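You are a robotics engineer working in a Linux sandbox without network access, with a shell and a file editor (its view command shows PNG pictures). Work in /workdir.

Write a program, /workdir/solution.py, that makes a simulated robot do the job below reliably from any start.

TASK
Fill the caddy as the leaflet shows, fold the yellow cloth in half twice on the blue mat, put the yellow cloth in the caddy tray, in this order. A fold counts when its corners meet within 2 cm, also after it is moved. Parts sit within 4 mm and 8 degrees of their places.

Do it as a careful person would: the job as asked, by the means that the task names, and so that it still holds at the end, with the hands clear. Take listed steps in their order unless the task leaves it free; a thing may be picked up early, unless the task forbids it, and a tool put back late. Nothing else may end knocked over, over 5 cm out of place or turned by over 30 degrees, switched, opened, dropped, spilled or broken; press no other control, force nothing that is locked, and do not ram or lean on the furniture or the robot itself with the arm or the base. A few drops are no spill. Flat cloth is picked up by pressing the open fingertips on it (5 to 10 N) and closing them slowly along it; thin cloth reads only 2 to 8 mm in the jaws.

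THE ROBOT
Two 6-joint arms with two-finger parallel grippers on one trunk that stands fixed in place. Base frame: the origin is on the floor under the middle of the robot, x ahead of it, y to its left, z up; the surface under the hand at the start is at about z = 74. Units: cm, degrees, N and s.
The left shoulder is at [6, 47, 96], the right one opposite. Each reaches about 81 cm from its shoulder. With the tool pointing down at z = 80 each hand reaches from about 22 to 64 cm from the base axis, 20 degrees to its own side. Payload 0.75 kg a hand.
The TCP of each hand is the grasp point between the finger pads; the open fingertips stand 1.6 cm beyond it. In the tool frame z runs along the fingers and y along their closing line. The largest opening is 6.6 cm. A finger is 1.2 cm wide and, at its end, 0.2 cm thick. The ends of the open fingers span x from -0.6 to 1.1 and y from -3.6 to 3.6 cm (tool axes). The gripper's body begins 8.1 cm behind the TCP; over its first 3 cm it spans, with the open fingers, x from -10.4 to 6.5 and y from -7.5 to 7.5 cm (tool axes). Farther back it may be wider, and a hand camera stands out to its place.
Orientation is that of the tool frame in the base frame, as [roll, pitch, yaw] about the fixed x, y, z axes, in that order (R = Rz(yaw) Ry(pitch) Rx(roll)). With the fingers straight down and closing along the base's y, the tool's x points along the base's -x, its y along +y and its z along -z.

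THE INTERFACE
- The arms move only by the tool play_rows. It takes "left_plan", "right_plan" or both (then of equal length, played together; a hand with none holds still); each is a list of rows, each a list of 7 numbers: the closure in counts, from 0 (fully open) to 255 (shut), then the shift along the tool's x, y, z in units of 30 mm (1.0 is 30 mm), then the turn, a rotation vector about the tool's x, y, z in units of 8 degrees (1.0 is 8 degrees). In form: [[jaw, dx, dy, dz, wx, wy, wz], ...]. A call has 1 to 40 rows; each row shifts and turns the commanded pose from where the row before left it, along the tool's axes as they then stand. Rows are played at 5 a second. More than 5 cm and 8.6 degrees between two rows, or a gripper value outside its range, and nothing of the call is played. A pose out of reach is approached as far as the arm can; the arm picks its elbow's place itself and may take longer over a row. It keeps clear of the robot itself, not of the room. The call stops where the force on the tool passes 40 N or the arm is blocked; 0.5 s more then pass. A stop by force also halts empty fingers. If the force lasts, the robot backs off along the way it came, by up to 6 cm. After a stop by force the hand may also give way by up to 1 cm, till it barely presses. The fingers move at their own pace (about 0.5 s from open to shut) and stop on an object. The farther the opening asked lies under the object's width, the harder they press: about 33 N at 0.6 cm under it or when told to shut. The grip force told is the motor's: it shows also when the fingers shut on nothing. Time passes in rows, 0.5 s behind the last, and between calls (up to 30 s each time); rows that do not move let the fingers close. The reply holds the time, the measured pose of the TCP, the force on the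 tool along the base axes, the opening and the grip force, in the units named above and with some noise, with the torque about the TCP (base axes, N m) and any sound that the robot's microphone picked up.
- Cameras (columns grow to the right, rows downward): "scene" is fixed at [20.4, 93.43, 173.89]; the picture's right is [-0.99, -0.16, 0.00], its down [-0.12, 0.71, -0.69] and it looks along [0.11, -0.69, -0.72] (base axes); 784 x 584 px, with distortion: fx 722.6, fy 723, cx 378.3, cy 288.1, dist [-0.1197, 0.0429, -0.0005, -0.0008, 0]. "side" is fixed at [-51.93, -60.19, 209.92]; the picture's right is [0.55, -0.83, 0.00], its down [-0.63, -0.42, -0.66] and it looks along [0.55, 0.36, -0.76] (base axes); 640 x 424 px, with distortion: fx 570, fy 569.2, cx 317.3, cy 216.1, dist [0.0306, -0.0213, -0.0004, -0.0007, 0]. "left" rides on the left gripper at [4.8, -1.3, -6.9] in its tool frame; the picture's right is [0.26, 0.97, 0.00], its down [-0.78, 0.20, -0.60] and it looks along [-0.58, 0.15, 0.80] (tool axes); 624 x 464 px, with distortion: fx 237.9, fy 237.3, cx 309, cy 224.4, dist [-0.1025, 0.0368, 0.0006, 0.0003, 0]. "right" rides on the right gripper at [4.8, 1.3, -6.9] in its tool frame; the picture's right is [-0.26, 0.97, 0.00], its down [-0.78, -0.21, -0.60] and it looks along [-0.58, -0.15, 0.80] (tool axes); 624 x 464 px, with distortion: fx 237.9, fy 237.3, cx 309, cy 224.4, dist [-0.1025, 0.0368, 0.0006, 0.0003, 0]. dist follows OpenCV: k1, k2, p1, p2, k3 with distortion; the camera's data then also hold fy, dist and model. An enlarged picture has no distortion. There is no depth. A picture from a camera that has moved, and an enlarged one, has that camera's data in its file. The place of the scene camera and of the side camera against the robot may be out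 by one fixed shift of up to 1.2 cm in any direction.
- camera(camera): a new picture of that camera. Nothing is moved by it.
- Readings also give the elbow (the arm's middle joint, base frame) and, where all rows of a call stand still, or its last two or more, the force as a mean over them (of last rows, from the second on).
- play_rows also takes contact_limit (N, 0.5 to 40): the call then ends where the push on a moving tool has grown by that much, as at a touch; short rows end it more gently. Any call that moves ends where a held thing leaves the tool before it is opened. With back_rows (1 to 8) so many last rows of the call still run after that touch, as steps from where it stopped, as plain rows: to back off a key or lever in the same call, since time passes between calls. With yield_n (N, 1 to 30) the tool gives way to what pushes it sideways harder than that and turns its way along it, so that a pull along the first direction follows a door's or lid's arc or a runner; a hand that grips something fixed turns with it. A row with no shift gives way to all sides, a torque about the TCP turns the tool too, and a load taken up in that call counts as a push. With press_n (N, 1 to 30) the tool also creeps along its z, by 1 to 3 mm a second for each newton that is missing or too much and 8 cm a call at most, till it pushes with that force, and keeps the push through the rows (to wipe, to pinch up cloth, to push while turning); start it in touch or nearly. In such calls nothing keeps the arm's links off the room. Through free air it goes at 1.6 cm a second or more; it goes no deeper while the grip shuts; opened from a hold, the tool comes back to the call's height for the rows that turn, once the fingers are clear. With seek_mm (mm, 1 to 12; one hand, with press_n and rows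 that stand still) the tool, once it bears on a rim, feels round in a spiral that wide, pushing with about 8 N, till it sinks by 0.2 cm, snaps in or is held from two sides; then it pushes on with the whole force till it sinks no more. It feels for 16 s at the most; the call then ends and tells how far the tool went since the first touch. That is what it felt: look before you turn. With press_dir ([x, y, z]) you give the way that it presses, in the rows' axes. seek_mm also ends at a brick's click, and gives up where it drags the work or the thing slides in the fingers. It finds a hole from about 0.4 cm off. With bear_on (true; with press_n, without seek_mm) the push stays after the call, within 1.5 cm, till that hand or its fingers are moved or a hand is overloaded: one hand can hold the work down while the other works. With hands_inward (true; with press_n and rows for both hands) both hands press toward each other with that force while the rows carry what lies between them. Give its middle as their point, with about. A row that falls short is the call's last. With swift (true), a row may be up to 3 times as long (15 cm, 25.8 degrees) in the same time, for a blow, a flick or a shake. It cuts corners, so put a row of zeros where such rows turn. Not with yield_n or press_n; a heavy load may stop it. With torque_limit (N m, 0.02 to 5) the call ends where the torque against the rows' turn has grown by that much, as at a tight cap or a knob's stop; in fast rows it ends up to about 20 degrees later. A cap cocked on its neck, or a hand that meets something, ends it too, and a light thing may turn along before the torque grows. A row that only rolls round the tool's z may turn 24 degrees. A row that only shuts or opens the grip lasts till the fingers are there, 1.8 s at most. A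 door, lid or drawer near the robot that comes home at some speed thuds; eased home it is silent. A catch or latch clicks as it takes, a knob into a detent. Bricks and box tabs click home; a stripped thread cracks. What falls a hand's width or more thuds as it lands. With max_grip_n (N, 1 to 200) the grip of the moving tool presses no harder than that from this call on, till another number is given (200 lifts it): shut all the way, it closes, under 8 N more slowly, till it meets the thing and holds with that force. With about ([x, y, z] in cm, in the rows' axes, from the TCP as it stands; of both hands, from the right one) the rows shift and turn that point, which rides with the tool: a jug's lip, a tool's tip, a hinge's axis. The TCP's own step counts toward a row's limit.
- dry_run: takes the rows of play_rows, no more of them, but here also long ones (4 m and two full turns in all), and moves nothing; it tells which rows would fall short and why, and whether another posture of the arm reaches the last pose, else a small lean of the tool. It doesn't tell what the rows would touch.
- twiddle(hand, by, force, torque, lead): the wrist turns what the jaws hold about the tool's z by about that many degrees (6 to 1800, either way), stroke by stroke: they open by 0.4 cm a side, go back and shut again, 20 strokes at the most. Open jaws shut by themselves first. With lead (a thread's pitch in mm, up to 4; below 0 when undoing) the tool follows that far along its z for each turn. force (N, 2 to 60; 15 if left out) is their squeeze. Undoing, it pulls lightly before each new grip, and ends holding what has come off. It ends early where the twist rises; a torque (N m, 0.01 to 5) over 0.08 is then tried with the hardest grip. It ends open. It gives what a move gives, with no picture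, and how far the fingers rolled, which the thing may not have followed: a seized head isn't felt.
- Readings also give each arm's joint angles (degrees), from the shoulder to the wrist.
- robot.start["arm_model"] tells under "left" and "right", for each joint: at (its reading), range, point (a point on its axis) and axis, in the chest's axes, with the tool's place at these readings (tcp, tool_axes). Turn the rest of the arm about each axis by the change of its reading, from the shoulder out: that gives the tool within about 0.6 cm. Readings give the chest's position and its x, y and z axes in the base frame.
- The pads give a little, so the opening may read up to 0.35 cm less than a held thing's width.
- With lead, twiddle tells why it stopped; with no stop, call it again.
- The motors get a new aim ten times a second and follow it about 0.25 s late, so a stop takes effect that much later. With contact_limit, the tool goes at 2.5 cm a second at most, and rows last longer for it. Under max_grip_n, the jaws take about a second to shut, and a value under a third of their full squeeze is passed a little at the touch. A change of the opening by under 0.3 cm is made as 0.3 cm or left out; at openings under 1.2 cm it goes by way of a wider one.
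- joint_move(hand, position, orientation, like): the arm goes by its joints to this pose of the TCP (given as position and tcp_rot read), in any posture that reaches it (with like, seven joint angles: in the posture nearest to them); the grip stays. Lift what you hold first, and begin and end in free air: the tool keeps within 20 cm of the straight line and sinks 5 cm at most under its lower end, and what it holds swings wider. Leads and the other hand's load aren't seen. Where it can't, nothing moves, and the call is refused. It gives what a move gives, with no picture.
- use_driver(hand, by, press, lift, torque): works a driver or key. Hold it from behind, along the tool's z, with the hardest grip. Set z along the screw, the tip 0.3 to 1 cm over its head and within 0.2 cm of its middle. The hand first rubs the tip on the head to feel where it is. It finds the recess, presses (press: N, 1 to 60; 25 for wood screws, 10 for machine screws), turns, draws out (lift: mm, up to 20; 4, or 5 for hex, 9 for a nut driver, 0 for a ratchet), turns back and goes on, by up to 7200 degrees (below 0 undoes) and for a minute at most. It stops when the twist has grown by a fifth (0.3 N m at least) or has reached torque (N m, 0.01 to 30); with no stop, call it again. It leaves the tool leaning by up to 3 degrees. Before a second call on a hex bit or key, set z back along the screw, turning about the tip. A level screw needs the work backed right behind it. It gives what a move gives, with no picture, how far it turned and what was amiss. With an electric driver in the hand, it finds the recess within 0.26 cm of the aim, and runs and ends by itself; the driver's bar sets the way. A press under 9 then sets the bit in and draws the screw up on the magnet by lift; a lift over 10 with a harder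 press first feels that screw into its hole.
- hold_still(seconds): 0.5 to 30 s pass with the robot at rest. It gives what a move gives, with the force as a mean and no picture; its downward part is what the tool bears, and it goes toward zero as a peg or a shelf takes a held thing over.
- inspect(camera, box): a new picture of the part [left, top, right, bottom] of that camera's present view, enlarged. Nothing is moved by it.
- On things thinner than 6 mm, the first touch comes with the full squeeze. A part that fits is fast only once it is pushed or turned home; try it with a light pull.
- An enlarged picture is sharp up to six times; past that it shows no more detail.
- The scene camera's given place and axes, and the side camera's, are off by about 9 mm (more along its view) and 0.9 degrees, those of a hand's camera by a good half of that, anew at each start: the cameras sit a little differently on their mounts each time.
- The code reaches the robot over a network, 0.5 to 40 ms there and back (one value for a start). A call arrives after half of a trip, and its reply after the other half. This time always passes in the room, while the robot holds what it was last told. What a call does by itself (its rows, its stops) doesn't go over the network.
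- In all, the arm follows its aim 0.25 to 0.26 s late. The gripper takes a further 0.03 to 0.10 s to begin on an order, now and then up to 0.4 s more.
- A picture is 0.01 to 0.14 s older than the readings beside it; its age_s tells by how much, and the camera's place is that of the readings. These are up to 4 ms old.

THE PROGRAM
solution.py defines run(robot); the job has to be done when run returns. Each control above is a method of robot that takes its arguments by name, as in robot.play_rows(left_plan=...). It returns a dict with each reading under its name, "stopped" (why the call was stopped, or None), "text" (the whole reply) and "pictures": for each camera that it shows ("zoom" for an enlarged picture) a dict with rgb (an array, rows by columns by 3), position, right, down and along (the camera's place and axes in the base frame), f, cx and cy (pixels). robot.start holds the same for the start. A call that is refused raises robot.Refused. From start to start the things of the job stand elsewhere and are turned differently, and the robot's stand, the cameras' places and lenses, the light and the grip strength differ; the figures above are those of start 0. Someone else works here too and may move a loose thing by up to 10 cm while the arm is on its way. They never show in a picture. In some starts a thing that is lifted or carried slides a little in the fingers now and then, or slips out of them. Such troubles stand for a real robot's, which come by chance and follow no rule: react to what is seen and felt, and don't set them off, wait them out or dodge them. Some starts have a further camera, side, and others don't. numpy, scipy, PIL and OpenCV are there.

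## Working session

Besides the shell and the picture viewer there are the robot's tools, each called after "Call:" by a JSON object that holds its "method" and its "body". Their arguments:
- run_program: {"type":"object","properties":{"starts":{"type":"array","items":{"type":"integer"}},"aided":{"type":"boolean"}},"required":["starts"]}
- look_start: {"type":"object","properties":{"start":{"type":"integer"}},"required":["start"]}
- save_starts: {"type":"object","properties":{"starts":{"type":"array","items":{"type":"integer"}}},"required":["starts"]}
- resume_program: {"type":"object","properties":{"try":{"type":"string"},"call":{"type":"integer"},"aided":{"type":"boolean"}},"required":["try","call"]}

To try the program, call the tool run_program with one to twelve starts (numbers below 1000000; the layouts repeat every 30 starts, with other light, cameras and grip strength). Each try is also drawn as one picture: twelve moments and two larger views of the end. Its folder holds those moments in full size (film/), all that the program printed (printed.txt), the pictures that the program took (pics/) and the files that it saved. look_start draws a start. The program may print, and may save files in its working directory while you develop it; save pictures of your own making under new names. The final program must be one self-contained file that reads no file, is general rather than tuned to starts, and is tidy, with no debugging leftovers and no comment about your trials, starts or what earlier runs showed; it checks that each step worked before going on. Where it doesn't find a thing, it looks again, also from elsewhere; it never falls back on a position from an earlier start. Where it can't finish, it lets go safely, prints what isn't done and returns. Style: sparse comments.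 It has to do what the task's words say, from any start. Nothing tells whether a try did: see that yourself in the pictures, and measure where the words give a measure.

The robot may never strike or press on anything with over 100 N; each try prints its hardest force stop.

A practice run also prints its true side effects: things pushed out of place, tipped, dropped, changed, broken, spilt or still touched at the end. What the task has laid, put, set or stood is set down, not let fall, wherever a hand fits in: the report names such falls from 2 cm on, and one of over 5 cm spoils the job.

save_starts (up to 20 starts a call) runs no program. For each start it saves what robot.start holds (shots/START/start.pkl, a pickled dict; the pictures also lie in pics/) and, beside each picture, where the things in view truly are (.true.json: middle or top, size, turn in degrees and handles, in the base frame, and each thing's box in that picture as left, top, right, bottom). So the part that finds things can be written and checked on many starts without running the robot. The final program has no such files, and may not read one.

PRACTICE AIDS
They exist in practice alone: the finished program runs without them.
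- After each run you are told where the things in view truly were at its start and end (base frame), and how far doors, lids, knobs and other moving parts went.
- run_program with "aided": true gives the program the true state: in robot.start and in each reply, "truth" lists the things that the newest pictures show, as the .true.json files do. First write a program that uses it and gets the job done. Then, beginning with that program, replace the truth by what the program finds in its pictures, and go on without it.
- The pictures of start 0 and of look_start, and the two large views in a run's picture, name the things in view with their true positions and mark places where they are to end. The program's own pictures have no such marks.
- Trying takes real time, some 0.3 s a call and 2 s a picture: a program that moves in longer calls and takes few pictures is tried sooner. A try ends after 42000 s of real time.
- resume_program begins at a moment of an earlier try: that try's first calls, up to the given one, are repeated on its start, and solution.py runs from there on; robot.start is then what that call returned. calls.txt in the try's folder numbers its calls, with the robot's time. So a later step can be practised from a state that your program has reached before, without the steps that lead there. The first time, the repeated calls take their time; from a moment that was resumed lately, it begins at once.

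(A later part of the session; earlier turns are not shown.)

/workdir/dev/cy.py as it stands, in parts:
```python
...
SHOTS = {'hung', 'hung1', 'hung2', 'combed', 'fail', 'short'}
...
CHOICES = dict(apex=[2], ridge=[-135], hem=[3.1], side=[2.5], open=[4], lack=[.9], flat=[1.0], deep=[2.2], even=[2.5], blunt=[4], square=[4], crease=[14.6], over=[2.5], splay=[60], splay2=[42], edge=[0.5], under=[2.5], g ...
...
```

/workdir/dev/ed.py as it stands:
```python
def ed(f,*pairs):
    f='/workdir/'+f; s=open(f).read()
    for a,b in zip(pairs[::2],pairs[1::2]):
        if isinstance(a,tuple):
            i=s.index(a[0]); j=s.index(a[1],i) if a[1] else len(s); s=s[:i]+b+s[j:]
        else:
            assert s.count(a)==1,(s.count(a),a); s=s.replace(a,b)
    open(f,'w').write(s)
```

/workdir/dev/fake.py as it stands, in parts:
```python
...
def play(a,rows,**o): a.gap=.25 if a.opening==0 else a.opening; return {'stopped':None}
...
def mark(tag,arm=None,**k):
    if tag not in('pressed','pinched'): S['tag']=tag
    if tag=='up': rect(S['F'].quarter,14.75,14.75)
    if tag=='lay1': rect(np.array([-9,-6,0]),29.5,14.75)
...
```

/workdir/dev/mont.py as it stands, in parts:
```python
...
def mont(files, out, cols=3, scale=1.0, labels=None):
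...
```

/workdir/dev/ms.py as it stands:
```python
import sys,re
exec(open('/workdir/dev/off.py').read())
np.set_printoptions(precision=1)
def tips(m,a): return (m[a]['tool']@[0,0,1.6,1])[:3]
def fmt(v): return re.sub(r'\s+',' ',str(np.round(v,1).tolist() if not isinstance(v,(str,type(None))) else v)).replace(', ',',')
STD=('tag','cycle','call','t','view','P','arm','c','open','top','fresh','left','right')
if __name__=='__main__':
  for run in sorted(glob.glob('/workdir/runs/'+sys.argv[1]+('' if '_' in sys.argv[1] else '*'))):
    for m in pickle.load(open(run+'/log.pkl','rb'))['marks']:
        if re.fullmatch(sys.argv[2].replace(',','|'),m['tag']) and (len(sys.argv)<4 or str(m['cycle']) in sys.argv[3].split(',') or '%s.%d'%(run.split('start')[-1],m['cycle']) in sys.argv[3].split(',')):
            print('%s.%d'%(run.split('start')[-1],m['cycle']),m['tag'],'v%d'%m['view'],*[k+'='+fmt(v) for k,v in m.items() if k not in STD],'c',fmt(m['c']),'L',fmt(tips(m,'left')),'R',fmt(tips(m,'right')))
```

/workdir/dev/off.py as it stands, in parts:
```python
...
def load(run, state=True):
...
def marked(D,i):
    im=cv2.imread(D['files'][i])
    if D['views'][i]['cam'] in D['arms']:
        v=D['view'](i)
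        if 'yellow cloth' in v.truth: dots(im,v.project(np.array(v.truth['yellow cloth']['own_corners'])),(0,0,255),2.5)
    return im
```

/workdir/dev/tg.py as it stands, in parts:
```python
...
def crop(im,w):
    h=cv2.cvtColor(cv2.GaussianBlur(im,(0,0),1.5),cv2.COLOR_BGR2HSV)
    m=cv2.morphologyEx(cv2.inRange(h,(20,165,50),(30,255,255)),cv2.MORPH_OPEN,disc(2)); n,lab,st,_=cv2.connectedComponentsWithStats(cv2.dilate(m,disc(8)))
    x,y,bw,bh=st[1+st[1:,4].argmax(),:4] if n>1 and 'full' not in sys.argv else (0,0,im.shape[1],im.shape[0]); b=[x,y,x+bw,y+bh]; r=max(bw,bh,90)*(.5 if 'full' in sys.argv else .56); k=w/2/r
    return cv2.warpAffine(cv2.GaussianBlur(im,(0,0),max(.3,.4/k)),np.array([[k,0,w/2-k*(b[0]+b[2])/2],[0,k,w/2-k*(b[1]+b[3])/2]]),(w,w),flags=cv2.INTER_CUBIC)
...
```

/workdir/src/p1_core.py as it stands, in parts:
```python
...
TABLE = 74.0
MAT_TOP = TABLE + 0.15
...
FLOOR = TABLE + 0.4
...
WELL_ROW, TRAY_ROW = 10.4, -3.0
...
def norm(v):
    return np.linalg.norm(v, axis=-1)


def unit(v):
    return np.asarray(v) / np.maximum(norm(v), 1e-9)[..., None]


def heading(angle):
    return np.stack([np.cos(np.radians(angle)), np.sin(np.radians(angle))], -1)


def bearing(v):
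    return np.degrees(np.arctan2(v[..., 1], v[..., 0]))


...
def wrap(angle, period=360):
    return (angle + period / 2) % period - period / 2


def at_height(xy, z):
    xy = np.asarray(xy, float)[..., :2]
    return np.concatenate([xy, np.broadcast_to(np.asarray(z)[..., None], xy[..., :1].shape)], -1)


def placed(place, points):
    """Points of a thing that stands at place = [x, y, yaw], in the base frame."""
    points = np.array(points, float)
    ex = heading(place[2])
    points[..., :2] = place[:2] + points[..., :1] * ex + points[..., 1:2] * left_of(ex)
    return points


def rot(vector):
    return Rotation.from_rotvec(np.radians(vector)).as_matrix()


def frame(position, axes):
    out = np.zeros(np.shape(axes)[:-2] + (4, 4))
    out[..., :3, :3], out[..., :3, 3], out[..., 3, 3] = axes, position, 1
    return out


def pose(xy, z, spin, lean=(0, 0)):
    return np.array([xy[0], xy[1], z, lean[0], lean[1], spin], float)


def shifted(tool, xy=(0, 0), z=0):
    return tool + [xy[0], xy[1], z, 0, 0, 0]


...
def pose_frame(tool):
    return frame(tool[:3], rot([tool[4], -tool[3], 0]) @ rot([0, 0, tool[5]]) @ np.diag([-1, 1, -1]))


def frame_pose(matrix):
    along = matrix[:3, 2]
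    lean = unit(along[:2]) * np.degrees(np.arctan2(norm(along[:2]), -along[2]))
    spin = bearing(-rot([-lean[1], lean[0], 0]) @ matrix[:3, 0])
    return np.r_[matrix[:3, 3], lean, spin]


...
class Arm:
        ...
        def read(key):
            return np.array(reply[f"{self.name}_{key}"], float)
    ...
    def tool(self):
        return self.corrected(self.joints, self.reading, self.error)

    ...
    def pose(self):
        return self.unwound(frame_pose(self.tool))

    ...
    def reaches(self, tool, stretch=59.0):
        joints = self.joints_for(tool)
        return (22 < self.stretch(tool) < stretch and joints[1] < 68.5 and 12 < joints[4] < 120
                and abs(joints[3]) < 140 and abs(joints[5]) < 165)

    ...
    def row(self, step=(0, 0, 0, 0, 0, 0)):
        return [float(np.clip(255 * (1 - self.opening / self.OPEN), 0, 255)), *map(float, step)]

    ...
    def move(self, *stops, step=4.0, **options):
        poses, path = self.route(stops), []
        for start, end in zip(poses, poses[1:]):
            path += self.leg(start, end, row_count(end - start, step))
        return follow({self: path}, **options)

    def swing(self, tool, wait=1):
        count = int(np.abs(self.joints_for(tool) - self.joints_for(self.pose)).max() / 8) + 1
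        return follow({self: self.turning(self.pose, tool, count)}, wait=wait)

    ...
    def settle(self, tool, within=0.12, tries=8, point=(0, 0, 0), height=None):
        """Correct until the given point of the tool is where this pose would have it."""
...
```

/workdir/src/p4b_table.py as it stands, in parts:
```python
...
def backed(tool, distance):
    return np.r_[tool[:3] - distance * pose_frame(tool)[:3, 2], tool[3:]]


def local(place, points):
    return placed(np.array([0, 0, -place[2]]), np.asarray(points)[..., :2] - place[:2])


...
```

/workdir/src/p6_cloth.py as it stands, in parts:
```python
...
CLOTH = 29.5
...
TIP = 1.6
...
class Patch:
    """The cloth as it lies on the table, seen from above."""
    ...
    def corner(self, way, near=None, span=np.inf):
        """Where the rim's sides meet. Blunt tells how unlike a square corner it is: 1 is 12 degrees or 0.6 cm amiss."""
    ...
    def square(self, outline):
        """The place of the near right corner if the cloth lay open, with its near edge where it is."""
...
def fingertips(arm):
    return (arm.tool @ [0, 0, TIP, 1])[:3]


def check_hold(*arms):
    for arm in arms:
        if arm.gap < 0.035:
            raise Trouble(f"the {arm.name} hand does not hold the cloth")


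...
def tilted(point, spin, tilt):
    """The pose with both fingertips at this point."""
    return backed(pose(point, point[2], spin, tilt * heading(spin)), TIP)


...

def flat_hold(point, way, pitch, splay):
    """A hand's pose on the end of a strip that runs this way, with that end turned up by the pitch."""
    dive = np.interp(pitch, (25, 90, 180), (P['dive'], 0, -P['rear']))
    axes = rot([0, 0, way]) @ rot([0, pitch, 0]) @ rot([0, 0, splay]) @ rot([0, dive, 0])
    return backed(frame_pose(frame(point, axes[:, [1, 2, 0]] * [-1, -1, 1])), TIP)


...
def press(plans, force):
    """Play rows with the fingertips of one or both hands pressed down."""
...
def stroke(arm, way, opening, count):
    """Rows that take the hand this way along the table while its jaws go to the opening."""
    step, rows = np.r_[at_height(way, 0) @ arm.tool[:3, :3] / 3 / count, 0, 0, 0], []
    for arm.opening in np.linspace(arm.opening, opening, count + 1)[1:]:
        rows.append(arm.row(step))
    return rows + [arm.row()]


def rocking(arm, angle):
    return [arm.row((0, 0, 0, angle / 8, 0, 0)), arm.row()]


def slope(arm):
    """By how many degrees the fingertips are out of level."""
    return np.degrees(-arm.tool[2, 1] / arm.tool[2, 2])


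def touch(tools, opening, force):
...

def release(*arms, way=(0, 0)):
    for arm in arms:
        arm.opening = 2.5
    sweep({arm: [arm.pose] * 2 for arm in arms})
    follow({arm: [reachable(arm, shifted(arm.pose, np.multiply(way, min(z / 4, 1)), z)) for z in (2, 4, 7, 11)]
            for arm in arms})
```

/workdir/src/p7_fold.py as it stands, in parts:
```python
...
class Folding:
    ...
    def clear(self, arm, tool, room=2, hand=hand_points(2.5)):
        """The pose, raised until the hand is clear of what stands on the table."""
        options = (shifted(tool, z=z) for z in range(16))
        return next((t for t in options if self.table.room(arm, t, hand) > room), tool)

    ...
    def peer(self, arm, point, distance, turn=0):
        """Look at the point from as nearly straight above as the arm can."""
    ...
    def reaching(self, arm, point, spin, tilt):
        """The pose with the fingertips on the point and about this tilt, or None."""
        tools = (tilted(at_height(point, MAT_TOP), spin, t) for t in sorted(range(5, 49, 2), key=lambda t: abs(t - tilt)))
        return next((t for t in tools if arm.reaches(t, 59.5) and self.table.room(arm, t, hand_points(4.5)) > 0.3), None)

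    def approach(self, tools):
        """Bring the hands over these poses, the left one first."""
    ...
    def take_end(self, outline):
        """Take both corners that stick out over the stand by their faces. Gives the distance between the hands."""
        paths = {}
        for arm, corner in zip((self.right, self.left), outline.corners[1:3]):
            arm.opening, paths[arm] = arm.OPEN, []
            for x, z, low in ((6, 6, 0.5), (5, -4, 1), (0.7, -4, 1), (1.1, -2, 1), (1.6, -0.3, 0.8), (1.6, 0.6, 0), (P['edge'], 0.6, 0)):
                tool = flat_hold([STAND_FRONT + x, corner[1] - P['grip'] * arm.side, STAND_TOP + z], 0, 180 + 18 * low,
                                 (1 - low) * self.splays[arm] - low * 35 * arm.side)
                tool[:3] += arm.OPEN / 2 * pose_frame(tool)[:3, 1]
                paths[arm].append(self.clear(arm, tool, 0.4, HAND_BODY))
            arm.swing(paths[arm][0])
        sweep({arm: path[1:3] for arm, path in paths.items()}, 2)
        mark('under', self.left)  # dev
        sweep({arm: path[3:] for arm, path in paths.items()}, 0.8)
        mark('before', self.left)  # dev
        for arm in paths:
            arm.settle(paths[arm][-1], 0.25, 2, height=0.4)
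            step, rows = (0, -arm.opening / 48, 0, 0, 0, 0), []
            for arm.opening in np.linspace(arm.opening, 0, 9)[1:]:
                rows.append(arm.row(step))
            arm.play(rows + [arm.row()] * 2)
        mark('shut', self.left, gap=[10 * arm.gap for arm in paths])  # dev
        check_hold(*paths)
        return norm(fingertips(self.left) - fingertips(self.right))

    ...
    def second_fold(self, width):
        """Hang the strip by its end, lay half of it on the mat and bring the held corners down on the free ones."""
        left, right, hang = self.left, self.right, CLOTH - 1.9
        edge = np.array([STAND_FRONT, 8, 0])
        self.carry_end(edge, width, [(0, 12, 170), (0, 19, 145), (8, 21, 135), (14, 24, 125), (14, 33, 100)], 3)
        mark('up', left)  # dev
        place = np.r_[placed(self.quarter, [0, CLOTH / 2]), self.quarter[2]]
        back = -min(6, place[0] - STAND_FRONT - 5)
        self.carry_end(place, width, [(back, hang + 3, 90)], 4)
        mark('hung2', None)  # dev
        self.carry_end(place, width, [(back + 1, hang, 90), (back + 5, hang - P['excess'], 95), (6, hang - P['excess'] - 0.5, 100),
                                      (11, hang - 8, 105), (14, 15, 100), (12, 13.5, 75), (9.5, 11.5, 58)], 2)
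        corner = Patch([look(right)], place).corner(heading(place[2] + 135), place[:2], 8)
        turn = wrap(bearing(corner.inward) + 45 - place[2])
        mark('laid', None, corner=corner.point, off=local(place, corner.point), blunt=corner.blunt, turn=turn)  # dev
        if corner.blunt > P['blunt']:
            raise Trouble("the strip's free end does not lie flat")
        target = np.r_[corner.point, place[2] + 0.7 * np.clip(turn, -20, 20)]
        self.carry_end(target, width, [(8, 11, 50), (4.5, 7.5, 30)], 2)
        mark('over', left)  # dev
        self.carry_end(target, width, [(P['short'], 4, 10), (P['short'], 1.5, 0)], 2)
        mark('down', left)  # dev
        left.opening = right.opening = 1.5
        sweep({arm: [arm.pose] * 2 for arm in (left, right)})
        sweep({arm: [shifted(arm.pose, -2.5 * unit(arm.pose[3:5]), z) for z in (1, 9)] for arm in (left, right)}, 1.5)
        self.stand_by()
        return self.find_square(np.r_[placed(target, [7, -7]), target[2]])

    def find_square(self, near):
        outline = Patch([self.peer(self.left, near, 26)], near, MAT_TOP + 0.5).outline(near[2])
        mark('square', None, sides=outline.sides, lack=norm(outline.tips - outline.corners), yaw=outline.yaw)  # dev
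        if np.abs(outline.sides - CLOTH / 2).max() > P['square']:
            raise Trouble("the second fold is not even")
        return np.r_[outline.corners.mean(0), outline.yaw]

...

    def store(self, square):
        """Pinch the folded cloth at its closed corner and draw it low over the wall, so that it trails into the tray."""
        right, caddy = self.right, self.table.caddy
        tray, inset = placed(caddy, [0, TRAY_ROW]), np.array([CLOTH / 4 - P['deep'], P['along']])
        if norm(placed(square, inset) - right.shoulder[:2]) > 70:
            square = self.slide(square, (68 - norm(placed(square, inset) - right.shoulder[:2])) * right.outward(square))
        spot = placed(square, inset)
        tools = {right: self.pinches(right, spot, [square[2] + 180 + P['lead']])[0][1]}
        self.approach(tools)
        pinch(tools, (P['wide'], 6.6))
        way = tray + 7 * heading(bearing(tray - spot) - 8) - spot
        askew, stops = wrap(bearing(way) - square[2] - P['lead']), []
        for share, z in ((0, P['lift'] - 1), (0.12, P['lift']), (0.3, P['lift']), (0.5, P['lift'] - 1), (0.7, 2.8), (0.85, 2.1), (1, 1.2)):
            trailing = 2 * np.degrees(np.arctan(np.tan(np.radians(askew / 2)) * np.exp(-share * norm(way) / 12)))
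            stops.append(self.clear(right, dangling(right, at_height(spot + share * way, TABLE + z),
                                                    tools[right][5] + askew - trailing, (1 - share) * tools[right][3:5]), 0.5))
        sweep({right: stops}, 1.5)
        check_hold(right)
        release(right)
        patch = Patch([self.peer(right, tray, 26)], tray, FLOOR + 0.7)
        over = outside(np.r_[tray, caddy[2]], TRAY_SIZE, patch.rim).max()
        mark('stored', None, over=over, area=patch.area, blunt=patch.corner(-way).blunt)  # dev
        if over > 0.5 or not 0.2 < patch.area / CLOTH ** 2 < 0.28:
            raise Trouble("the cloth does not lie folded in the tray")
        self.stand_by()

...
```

View /workdir/view/a.png

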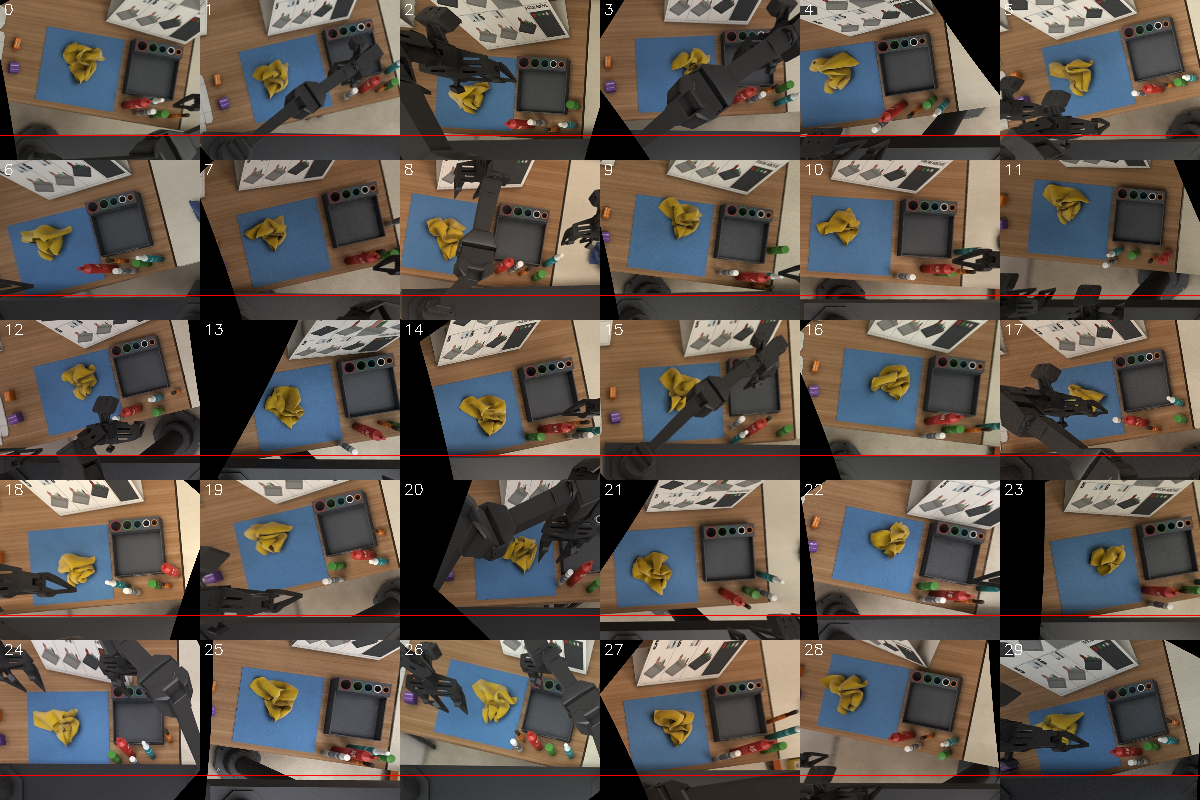

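```bash
cd /workdir; cp -r src /tmp/src_ctx19; python3 - <<'E'
import sys; sys.path.insert(0,'dev')
from ed import ed
ed('src/p7_fold.py',"way = tray + 7 * heading(bearing(tray - spot) - 8) - spot","way = tray + norm(inset) * heading(bearing(tray - spot) - 0.18 * (P['lead'] + 90)) - spot")
E
cat > dev/xs.py <<'E'
SHOTS |= {'s','pressed','pinched'}
sw=sweep
def go(F, L, R):
    global sweep
    P.update({k:v[0] for k,v in CHOICES.items()}); P.update(V)
    def sweep(stops,step=3.0,wait=1):
        if len(stops.get(R,[]))==7:
            for i in (0,2),(2,4),(4,7): sw({R:stops[R][i[0]:i[1]]},step); mark('s',spin=R.pose[5])
        else: sw(stops,step,wait)
    F.store(F.find_square(np.array([40,13,-10.])))
E
cat > dev/v.sh <<'E'
#!/bin/sh
# dev/v.sh experiment.py "k=v, ..."
cd /workdir; echo "V=dict($2)" > /tmp/v.py; dev/mk.sh ${3:-dev/st55.py} dev/rs.py dev/cy.py /tmp/v.py $1
E
chmod +x dev/v.sh; dev/v.sh dev/xs.py "deep=12.5,along=-5.2,lead=-135,wide=6,lift=6"
```

```text
(no output)
```

Call:
{"method": "resume_program", "body": {"try": "107_start55", "call": 422, "aided": true}}

```text
start 55: the program ran to its end; ended at 724 s after 26 calls; force stops 0; side effects: none; picture: runs/112_start55/film.png
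truly, at the start (base frame, cm): air duster middle [30.6, -3.7, 79.9], turned -101.0 degrees; putty pot middle [28.4, -20.5, 76.8], turned 137.0 degrees; screen spray middle [32.1, -10.4, 79.3], turned 51.0 degrees; swab tube middle [29.6, 2.0, 78.0], turned 95.0 degrees; keyboard brush middle [26.2, -9.1, 77.8], turned -59.0 degrees; yellow cloth middle [55.0, 25.1, 76.1], its own corners [[43.8, 27.1, 75.4], [48.0, 23.1, 74.3], [58.9, 15.5, 74.3], [61.8, 37.7, 74.4]], 30% lying open; blue mat top [50.3, 23.5, 74.2], turned -98.0 degrees; caddy tray top [47.4, -11.4, 74.4], turned -98.0 degrees; caddy middle [50.3, -11.8, 75.5], turned -98.0 degrees
truly, at the end (base frame, cm): air duster middle [61.0, -6.7, 80.3], turned -157.0 degrees; putty pot middle [60.1, -11.9, 77.2], turned 99.0 degrees; screen spray middle [59.3, -16.6, 79.7], turned 106.0 degrees; swab tube middle [58.4, -20.9, 78.4], turned 101.0 degrees; keyboard brush middle [57.7, -24.6, 78.2], turned -49.0 degrees; yellow cloth middle [48.0, -12.1, 74.9], its own corners [[39.7, -16.3, 74.5], [41.7, -17.3, 76.0], [40.4, -19.0, 74.5], [40.4, -17.1, 74.7]], 26% lying open; blue mat top [50.3, 23.5, 74.2], turned -98.0 degrees; caddy tray top [46.3, -12.6, 74.4], turned -101.0 degrees; caddy middle [49.3, -13.2, 75.5], turned -101.0 degrees; fan carton middle [49.6, 57.4, 75.2], turned -91.0 degrees; white spares box right front ear middle [46.2, 66.7, 74.1], turned to -0.0 degrees (shut 90.0, open 0.0)
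truly, parts that move: white spares box right front ear turns from 90 (shut) to 0 (open) degrees: -0 at the start, -0 to -0 on the way, -0 at the end
t 723.7 83
```

```bash
cd /workdir; dev/v.sh dev/xs.py "deep=7.4,along=-5.4,lead=-90,wide=6.6,lift=7"
```

```text
(no output)
```

Call:
{"method": "resume_program", "body": {"try": "107_start55", "call": 422, "aided": true}}

```text
start 55: the program ran to its end; ended at 719 s after 26 calls; force stops 0; side effects: none; picture: runs/113_start55/film.png
truly, at the start (base frame, cm): air duster middle [30.6, -3.7, 79.9], turned -101.0 degrees; putty pot middle [28.4, -20.5, 76.8], turned 137.0 degrees; screen spray middle [32.1, -10.4, 79.3], turned 51.0 degrees; swab tube middle [29.6, 2.0, 78.0], turned 95.0 degrees; keyboard brush middle [26.2, -9.1, 77.8], turned -59.0 degrees; yellow cloth middle [55.0, 25.1, 76.1], its own corners [[43.8, 27.1, 75.4], [48.0, 23.1, 74.3], [58.9, 15.5, 74.3], [61.8, 37.7, 74.4]], 30% lying open; blue mat top [50.3, 23.5, 74.2], turned -98.0 degrees; caddy tray top [47.4, -11.4, 74.4], turned -98.0 degrees; caddy middle [50.3, -11.8, 75.5], turned -98.0 degrees
truly, at the end (base frame, cm): air duster middle [61.0, -6.7, 80.3], turned -157.0 degrees; putty pot middle [60.1, -11.9, 77.2], turned 99.0 degrees; screen spray middle [59.3, -16.6, 79.7], turned 106.0 degrees; swab tube middle [58.4, -20.9, 78.4], turned 101.0 degrees; keyboard brush middle [57.7, -24.6, 78.2], turned -49.0 degrees; yellow cloth middle [46.6, -12.6, 75.2], its own corners [[43.6, -5.6, 74.5], [38.6, -10.6, 75.8], [36.8, -10.5, 74.5], [38.0, -8.7, 74.5]], 24% lying open; blue mat top [50.3, 23.5, 74.2], turned -98.0 degrees; caddy tray top [46.3, -12.6, 74.4], turned -101.0 degrees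; caddy middle [49.3, -13.2, 75.5], turned -101.0 degrees; fan carton middle [49.6, 57.4, 75.2], turned -91.0 degrees; white spares box right front ear middle [46.2, 66.7, 74.1], turned to -0.0 degrees (shut 90.0, open 0.0)
truly, parts that move: white spares box right front ear turns from 90 (shut) to 0 (open) degrees: -0 at the start, -0 to -0 on the way, -0 at the end
t 718.6 99
```

```bash
cd /workdir; python3 dev/ms.py '11[23]' pinched,s,stored | sed 's/ L \[.* R/ R/'; python3 dev/tg.py '11[23]' pinched,s,stored 5
```

```text
55.0 pinched v4 opening=6 gap=[5.8] c [[33.1,19.9,74.3],[31.8,17.9,75.6],[30.2,18.7,74.2],[32.3,19.6,74.3]] R [32.5,8.3,75.0]
55.0 s v5 spin=52.3 c [[31.4,14.7,74.3],[31.0,12.6,76.0],[29.8,11.8,74.2],[31.0,13.6,74.4]] R [35.1,4.8,79.8]
55.0 s v6 spin=95.6 c [[32.3,0.0,74.1],[33.4,-1.8,75.7],[32.9,-3.2,74.1],[32.8,-1.1,74.2]] R [41.9,-5.1,79.1]
55.0 s v7 spin=116.8 c [[40.0,-16.4,74.5],[42.2,-17.2,76.0],[41.3,-19.2,74.6],[40.8,-17.2,74.7]] R [51.2,-18.1,77.6]
55.0 stored v8 over=-0.1 area=218.1 blunt=0.9 c [[39.7,-16.3,74.5],[41.7,-17.3,76.0],[40.4,-19.0,74.5],[40.4,-17.1,74.7]] R [45.0,-14.1,91.7]
55.0 pinched v4 opening=6.6 gap=[4.8] c [[34.4,20.4,74.3],[33.1,17.6,75.9],[32.4,19.2,74.3],[33.6,20.1,74.3]] R [37.6,7.0,75.1]
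55.0 s v5 spin=87.2 c [[32.7,12.3,74.3],[31.8,10.3,75.8],[31.0,10.4,74.3],[32.2,11.7,74.3]] R [39.1,4.0,80.9]
55.0 s v6 spin=102.1 c [[34.9,2.1,74.1],[33.9,1.1,76.2],[33.3,0.7,74.1],[34.5,1.7,74.1]] R [43.1,-5.2,80.0]
55.0 s v7 spin=109.8 c [[43.5,-5.6,74.5],[38.9,-11.0,75.8],[37.1,-11.1,74.5],[38.2,-9.1,74.5]] R [48.2,-18.0,75.4]
55.0 stored v8 over=-0.2 area=201.4 blunt=6.2 c [[43.6,-5.6,74.5],[38.6,-10.6,75.8],[36.8,-10.5,74.5],[38.0,-8.7,74.5]] R [45.1,-14.1,92.0]
10
```

View /workdir/view/a.png

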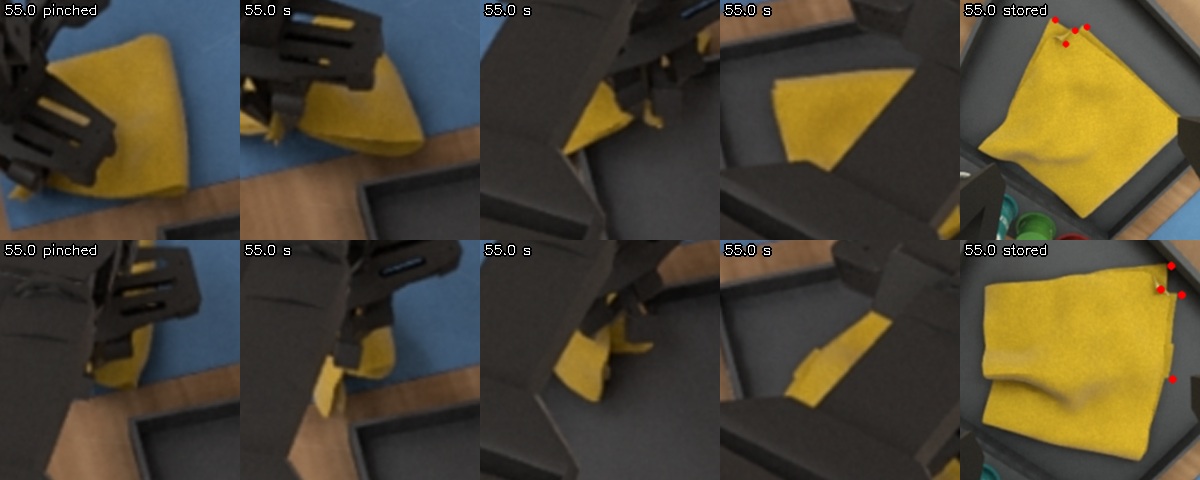

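```bash
cd /workdir; python3 - <<'E'
import sys; sys.path.insert(0,'dev')
from ed import ed
ed('src/p7_fold.py',"""        release(right)
        patch = Patch([self.peer(right, tray, 26)], tray, FLOOR + 0.7)
        over""","""        down = min((tilted(at_height(fingertips(right), FLOOR + 0.8), right.pose[5], tilt) for tilt in range(0, 45, 4)),
                   key=lambda tool: not right.reaches(tool))
        sweep({right: [down]}, 1)
        press({right: [right.row()] * 5 + rocking(right, slope(right)) + stroke(right, (0, 0), P['unpinch'], 10)}, P['force'])
        mark('opened', right)  # dev
        right.move(shifted(right.pose, z=8), step=2)
        patch = Patch([self.peer(right, tray, 26)], tray, FLOOR + 0.7)
        over""")
E
dev/v.sh dev/xs.py "deep=12.5,along=-5.2,lead=-135,wide=6,lift=6,unpinch=6,force=4"
```

```text
(no output)
```

Call:
{"method": "resume_program", "body": {"try": "107_start55", "call": 422, "aided": true}}

```text
start 55: the program ran to its end; ended at 724 s after 28 calls; force stops 0; side effects: none; picture: runs/114_start55/film.png
truly, at the start (base frame, cm): air duster middle [30.6, -3.7, 79.9], turned -101.0 degrees; putty pot middle [28.4, -20.5, 76.8], turned 137.0 degrees; screen spray middle [32.1, -10.4, 79.3], turned 51.0 degrees; swab tube middle [29.6, 2.0, 78.0], turned 95.0 degrees; keyboard brush middle [26.2, -9.1, 77.8], turned -59.0 degrees; yellow cloth middle [55.0, 25.1, 76.1], its own corners [[43.8, 27.1, 75.4], [48.0, 23.1, 74.3], [58.9, 15.5, 74.3], [61.8, 37.7, 74.4]], 30% lying open; blue mat top [50.3, 23.5, 74.2], turned -98.0 degrees; caddy tray top [47.4, -11.4, 74.4], turned -98.0 degrees; caddy middle [50.3, -11.8, 75.5], turned -98.0 degrees
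truly, at the end (base frame, cm): air duster middle [61.0, -6.7, 80.3], turned -157.0 degrees; putty pot middle [60.1, -11.9, 77.2], turned 99.0 degrees; screen spray middle [59.3, -16.6, 79.7], turned 106.0 degrees; swab tube middle [58.4, -20.9, 78.4], turned 101.0 degrees; keyboard brush middle [57.7, -24.6, 78.2], turned -49.0 degrees; yellow cloth middle [46.7, -12.5, 75.0], its own corners [[38.0, -15.8, 74.5], [40.0, -16.6, 76.1], [38.7, -18.5, 74.5], [38.4, -16.7, 74.7]], 25% lying open; blue mat top [50.3, 23.5, 74.2], turned -98.0 degrees; caddy tray top [46.3, -12.6, 74.4], turned -101.0 degrees; caddy middle [49.3, -13.2, 75.5], turned -101.0 degrees; fan carton middle [49.6, 57.4, 75.2], turned -91.0 degrees; white spares box right front ear middle [46.2, 66.7, 74.1], turned to -0.0 degrees (shut 90.0, open 0.0)
truly, parts that move: white spares box right front ear turns from 90 (shut) to 0 (open) degrees: -0 at the start, -0 to -0 on the way, -0 at the end
t 724.1 137
```

```bash
cd /workdir; python3 dev/ms.py '114' pinched,s,opened,stored | sed 's/ L \[.* R/ R/'; python3 dev/tg.py '114' pinched,s,opened,stored 6
```

```text
55.0 pinched v4 opening=6 gap=[4.8] c [[33.0,19.6,74.3],[31.8,17.7,75.6],[30.1,18.3,74.2],[32.3,19.3,74.3]] R [32.6,8.4,75.1]
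55.0 s v5 spin=52.3 c [[31.1,14.0,74.3],[30.7,12.1,76.0],[29.5,11.0,74.1],[30.6,13.0,74.4]] R [35.1,4.8,79.8]
55.0 s v6 spin=95.7 c [[32.4,-0.7,74.1],[33.6,-2.1,76.0],[33.2,-3.8,74.1],[32.8,-1.7,74.2]] R [41.9,-5.1,79.1]
55.0 s v7 spin=116.6 c [[40.5,-16.8,74.5],[42.6,-17.0,76.1],[41.9,-19.4,74.7],[41.2,-17.6,74.7]] R [51.2,-18.2,77.5]
55.0 opened v8 c [[38.3,-16.0,74.5],[40.3,-16.8,76.1],[39.1,-18.7,74.5],[38.7,-16.8,74.7]] R [51.5,-18.3,74.8]
55.0 stored v9 over=-0.6 area=214.6 blunt=1.3 c [[38.0,-15.8,74.5],[40.0,-16.6,76.1],[38.7,-18.5,74.5],[38.4,-16.7,74.7]] R [45.3,-14.1,91.5]
6
```

View /workdir/view/a.png

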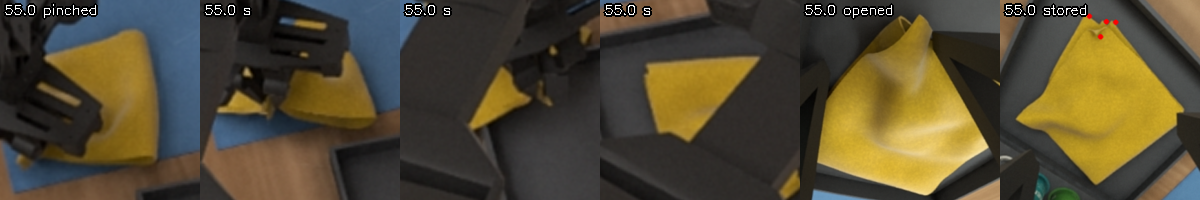

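```bash
cd /workdir; python3 - <<'E'
import sys; sys.path.insert(0,'dev')
from ed import ed
ed('src/p6_cloth.py','''def flat_hold(point, way, pitch, splay):
    """A hand's pose on the end of a strip that runs this way, with that end turned up by the pitch."""
    dive = np.interp(pitch, (25, 90, 180), (P['dive'], 0, -P['rear']))
    axes = rot([0, 0, way]) @ rot([0, pitch, 0]) @ rot([0, 0, splay]) @ rot([0, dive, 0])
    return backed(frame_pose(frame(point, axes[:, [1, 2, 0]] * [-1, -1, 1])), TIP)
''','''def flat_hold(point, way, pitch, splay, opening=0):
    """A hand's pose on the end of a strip that runs this way, with that end turned up by the pitch.

    The lower fingertip is at the point.
    """
    dive = np.interp(pitch, (25, 90, 180), (P['dive'], 0, -P['rear']))
    axes = rot([0, 0, way]) @ rot([0, pitch, 0]) @ rot([0, 0, splay]) @ rot([0, dive, 0])
    middle = point + opening / 2 * axes[:, 2] * np.sign(axes[2, 2])
    return backed(frame_pose(frame(middle, axes[:, [1, 2, 0]] * [-1, -1, 1])), TIP)
''','''def release(*arms''','''def clamp(arm):
    """Bring the upper finger down on the lower one."""
    step, rows = (0, -np.sign(arm.tool[2, 1]) * arm.opening / 48, 0, 0, 0, 0), []
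    for arm.opening in np.linspace(arm.opening, 0, 9)[1:]:
        rows.append(arm.row(step))
    arm.play(rows + [arm.row()] * 2)


def unclamp(*arms):
    """Draw the lower fingers out from under the cloth."""
    for arm in arms:
        arm.opening = 1.5
    sweep({arm: [arm.pose] * 2 for arm in arms})
    sweep({arm: [shifted(arm.pose, -2.5 * unit(arm.pose[3:5]), z) for z in (1, 9)] for arm in arms}, 1.5)


def release(*arms''')
ed('src/p7_fold.py',"""(1 - low) * self.splays[arm] - low * 35 * arm.side)
                tool[:3] += arm.OPEN / 2 * pose_frame(tool)[:3, 1]
""","""(1 - low) * self.splays[arm] - low * 35 * arm.side, arm.OPEN)
""","""            step, rows = (0, -arm.opening / 48, 0, 0, 0, 0), []
            for arm.opening in np.linspace(arm.opening, 0, 9)[1:]:
                rows.append(arm.row(step))
            arm.play(rows + [arm.row()] * 2)
""","""            clamp(arm)
""","""        left.opening = right.opening = 1.5
        sweep({arm: [arm.pose] * 2 for arm in (left, right)})
        sweep({arm: [shifted(arm.pose, -2.5 * unit(arm.pose[3:5]), z) for z in (1, 9)] for arm in (left, right)}, 1.5)
""","""        unclamp(left, right)
""",("    def store(self, square):","        patch = Patch([self.peer(right, tray, 26)], tray, FLOOR + 0.7)\n        over"),'''    def take_square(self, square):
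        """The left hand pushes the first crease up into an arch, and the right one reaches under all layers."""
        left, right, way = self.left, self.right, square[2] + 90
        mouth = placed(square, [P['mouth'] - CLOTH / 4, -CLOTH / 4])
        tools = {left: self.reaching(left, mouth + P['inside'] * heading(way), way - 180, 32)}
        self.approach(tools)
        touch(tools, left.OPEN, 6)
        press({left: rocking(left, slope(left)) + stroke(left, (0, 0), P['arch'], 5)}, 6)
        right.opening = 3.5
        path = [flat_hold(at_height(mouth + depth * heading(way), MAT_TOP + z), way, 0, -10, right.opening)
                for depth, z in ((-7, 8), (-1, 0.5), (P['depth'], 0.4))]
        right.swing(path[0])
        sweep({right: path[1:2]}, 2)
        right.settle(path[1], 0.25, 2, height=0.2)
        mark('arched', right)  # dev
        sweep({right: path[2:]}, 0.8)
        mark('entered', right)  # dev
        press({left: stroke(left, (0, 0), P['relax'], 3)}, 3)
        sweep({left: [shifted(left.pose, z=2), shifted(left.pose, 8 * heading(way), 12)]})
        mark('rests', right)  # dev
        clamp(right)
        mark('clamped', right, gap=10 * right.gap)  # dev

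    def store(self, square):
        """Draw the folded cloth low over the wall, so that it trails into the tray."""
        right, caddy = self.right, self.table.caddy
        tray = placed(caddy, [0, TRAY_ROW])
        self.take_square(square)
        lead = local(square, fingertips(right))
        start = local(caddy, fingertips(right))
        stops = []
        for share, z in ((0, P['lift'] - 2), (0.12, P['lift']), (0.3, P['lift']), (0.5, P['lift'] - 1), (0.7, 4), (0.85, 3), (1, 1.5)):
            point = placed(caddy, [start[0] + share * (6 - start[0]), np.interp(share, (0, 0.3), (start[1], TRAY_ROW)), TABLE + z])
            way = square[2] + 90 + share * wrap(caddy[2] + 180 + 20 - square[2] - 90)
            stops.append(self.clear(right, flat_hold(point, way - 10, -10 * share, 0), 0.5))
        sweep({right: stops}, 1.5)
        check_hold(right)
        unclamp(right)
''')
E
sed -n '/    def store/,/def take_back/p' src/p7_fold.py | tail -14; dev/v.sh dev/xs.py "mouth=5.1,inside=4.2,arch=4.4,depth=2.4,relax=6,lift=6"
```

```text
            point = placed(caddy, [start[0] + share * (6 - start[0]), np.interp(share, (0, 0.3), (start[1], TRAY_ROW)), TABLE + z])
            way = square[2] + 90 + share * wrap(caddy[2] + 180 + 20 - square[2] - 90)
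            stops.append(self.clear(right, flat_hold(point, way - 10, -10 * share, 0), 0.5))
        sweep({right: stops}, 1.5)
        check_hold(right)
        unclamp(right)
        patch = Patch([self.peer(right, tray, 26)], tray, FLOOR + 0.7)
        over = outside(np.r_[tray, caddy[2]], TRAY_SIZE, patch.rim).max()
        mark('stored', None, over=over, area=patch.area, blunt=patch.corner(-way).blunt)  # dev
        if over > 0.5 or not 0.2 < patch.area / CLOTH ** 2 < 0.28:
            raise Trouble("the cloth does not lie folded in the tray")
        self.stand_by()

    def take_back(self):
```

```bash
cd /workdir; python3 - <<'E'
import sys; sys.path.insert(0,'dev')
from ed import ed
ed('src/p7_fold.py',"way - 10, -10 * share, 0)","way - 10, 0, 0)",", blunt=patch.corner(-way).blunt)",")")
E
dev/v.sh dev/xs.py "mouth=5.1,inside=4.2,arch=4.4,depth=2.4,relax=6,lift=6"
```

```text
(no output)
```

Call:
{"method": "resume_program", "body": {"try": "107_start55", "call": 422, "aided": true}}

```text
start 55: the program ran to its end; ended at 737 s after 31 calls; force stops 0; side effects: none; picture: runs/115_start55/film.png
truly, at the start (base frame, cm): air duster middle [30.6, -3.7, 79.9], turned -101.0 degrees; putty pot middle [28.4, -20.5, 76.8], turned 137.0 degrees; screen spray middle [32.1, -10.4, 79.3], turned 51.0 degrees; swab tube middle [29.6, 2.0, 78.0], turned 95.0 degrees; keyboard brush middle [26.2, -9.1, 77.8], turned -59.0 degrees; yellow cloth middle [55.0, 25.1, 76.1], its own corners [[43.8, 27.1, 75.4], [48.0, 23.1, 74.3], [58.9, 15.5, 74.3], [61.8, 37.7, 74.4]], 30% lying open; blue mat top [50.3, 23.5, 74.2], turned -98.0 degrees; caddy tray top [47.4, -11.4, 74.4], turned -98.0 degrees; caddy middle [50.3, -11.8, 75.5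], turned -98.0 degrees
truly, at the end (base frame, cm): air duster middle [61.0, -6.7, 80.3], turned -157.0 degrees; putty pot middle [60.1, -11.9, 77.2], turned 99.0 degrees; screen spray middle [59.3, -16.6, 79.7], turned 106.0 degrees; swab tube middle [58.4, -20.9, 78.4], turned 101.0 degrees; keyboard brush middle [57.7, -24.6, 78.2], turned -49.0 degrees; yellow cloth middle [46.8, -13.9, 75.1], its own corners [[40.4, -7.4, 74.5], [39.3, -10.1, 76.0], [37.7, -9.1, 74.5], [39.6, -8.0, 74.6]], 26% lying open; blue mat top [50.3, 23.5, 74.2], turned -98.0 degrees; caddy tray top [46.3, -12.6, 74.4], turned -101.0 degrees; caddy middle [49.3, -13.2, 75.5], turned -101.0 degrees; fan carton middle [49.6, 57.4, 75.2], turned -91.0 degrees
t 737.2 150
```

```bash
cd /workdir; T=arched,entered,rests,clamped,s,stored; python3 dev/ms.py 115 $T | sed 's/ L \[.* R/ R/'; python3 dev/tg.py 115 $T 4
```

```text
55.0 arched v1 c [[33.9,20.7,74.3],[32.7,18.6,75.7],[32.3,20.3,74.3],[33.0,20.5,74.3]] R [35.6,5.7,76.2]
55.0 entered v2 c [[33.9,20.7,74.3],[32.8,18.7,75.7],[32.3,20.3,74.3],[33.0,20.5,74.3]] R [36.0,8.9,75.8]
55.0 rests v3 c [[34.3,21.4,74.3],[33.0,19.4,75.8],[32.8,21.3,74.4],[33.4,21.3,74.3]] R [36.0,8.9,75.8]
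55.0 clamped v4 gap=4.2 c [[34.2,21.2,74.3],[32.8,19.2,75.9],[32.7,21.0,74.4],[33.4,21.1,74.3]] R [35.6,8.4,74.9]
55.0 s v5 spin=161.5 c [[37.0,15.0,74.3],[36.0,13.0,75.8],[35.1,14.4,74.3],[36.2,14.8,74.3]] R [40.4,3.9,78.7]
55.0 s v6 spin=168.9 c [[44.4,5.0,74.3],[43.2,3.6,76.4],[42.1,4.1,74.1],[43.6,4.8,74.3]] R [47.8,-6.5,79.3]
55.0 s v7 spin=179.2 c [[40.4,-7.4,74.5],[39.2,-10.1,75.8],[37.7,-9.1,74.5],[39.6,-8.0,74.6]] R [45.3,-18.9,77.8]
55.0 stored v8 over=-0.2 area=193.2 c [[40.4,-7.4,74.5],[39.3,-10.1,76.0],[37.7,-9.1,74.5],[39.6,-8.0,74.6]] R [45.3,-13.9,91.2]
8
```

View /workdir/view/a.png

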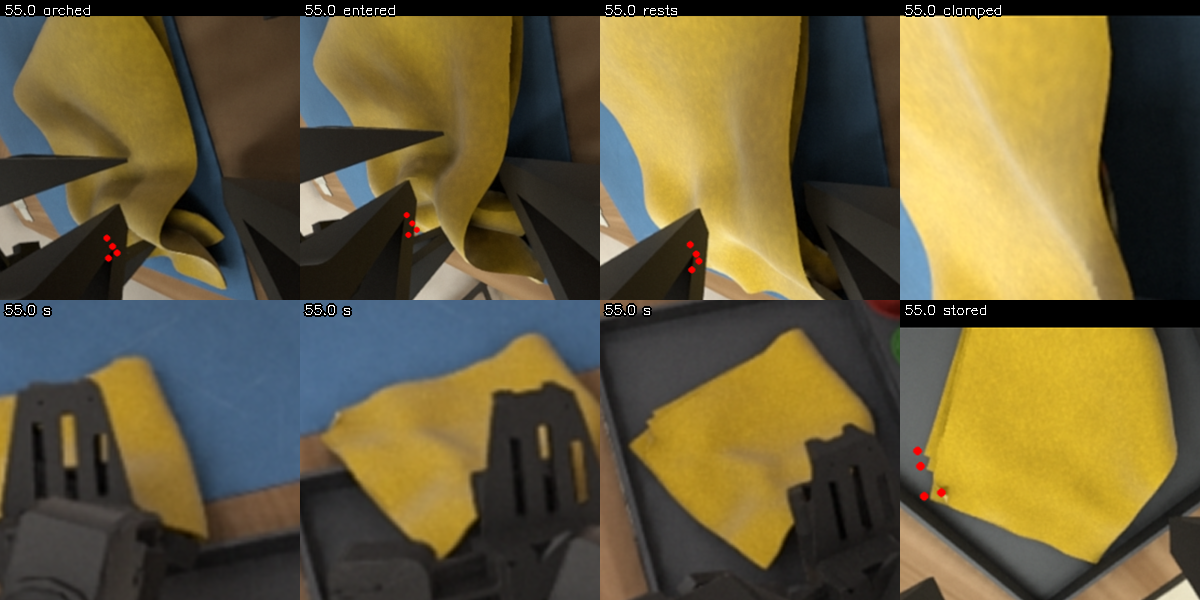

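```bash
cd /workdir; grep 'MARK' runs/115_start55/log.txt | cut -c1-50; python3 dev/tg.py '1[01][19]' square,stored 3 >/dev/null; python3 - <<'E'
import sys; sys.argv=['','109','zzz','2']
src=open('/workdir/dev/tg.py').read().split('cols=int')[0]; exec(src)
ims=[]
for run,i in (('109_start55',0),('109_start55',8),('110_start55',-1),('111_start55',-1)):
    D=load(run); im=crop(marked(D,i%len(D['views'])),500); 
    g=im[...,2].astype(float); ims.append(cv2.cvtColor(np.uint8(np.clip((g-np.median(g[200:300,200:300]))*3.5+170,0,255)),cv2.COLOR_GRAY2BGR))
mont(ims,'/workdir/view/a.png',2,1,['before','109','110','111'])
E
```

```text
[2 686 2] MARK square 6.59 1.54 {'sides': array([1
[12 706 74] MARK arched 4.22 3.55 {}
[14 708 82] MARK entered 4.22 3.55 {}
[17 711 92] MARK rests 5.98 3.55 {}
[19 714 102] MARK clamped 5.98 0.42 {'gap': np.flo
[21 716 109] MARK s 5.98 0.38 {'spin': np.float64(
[23 719 120] MARK s 5.98 0.38 {'spin': np.float64(
[25 722 136] MARK s 5.98 0.38 {'spin': np.float64(
[29 731 147] MARK stored 5.98 6.59 {'over': np.flo
```

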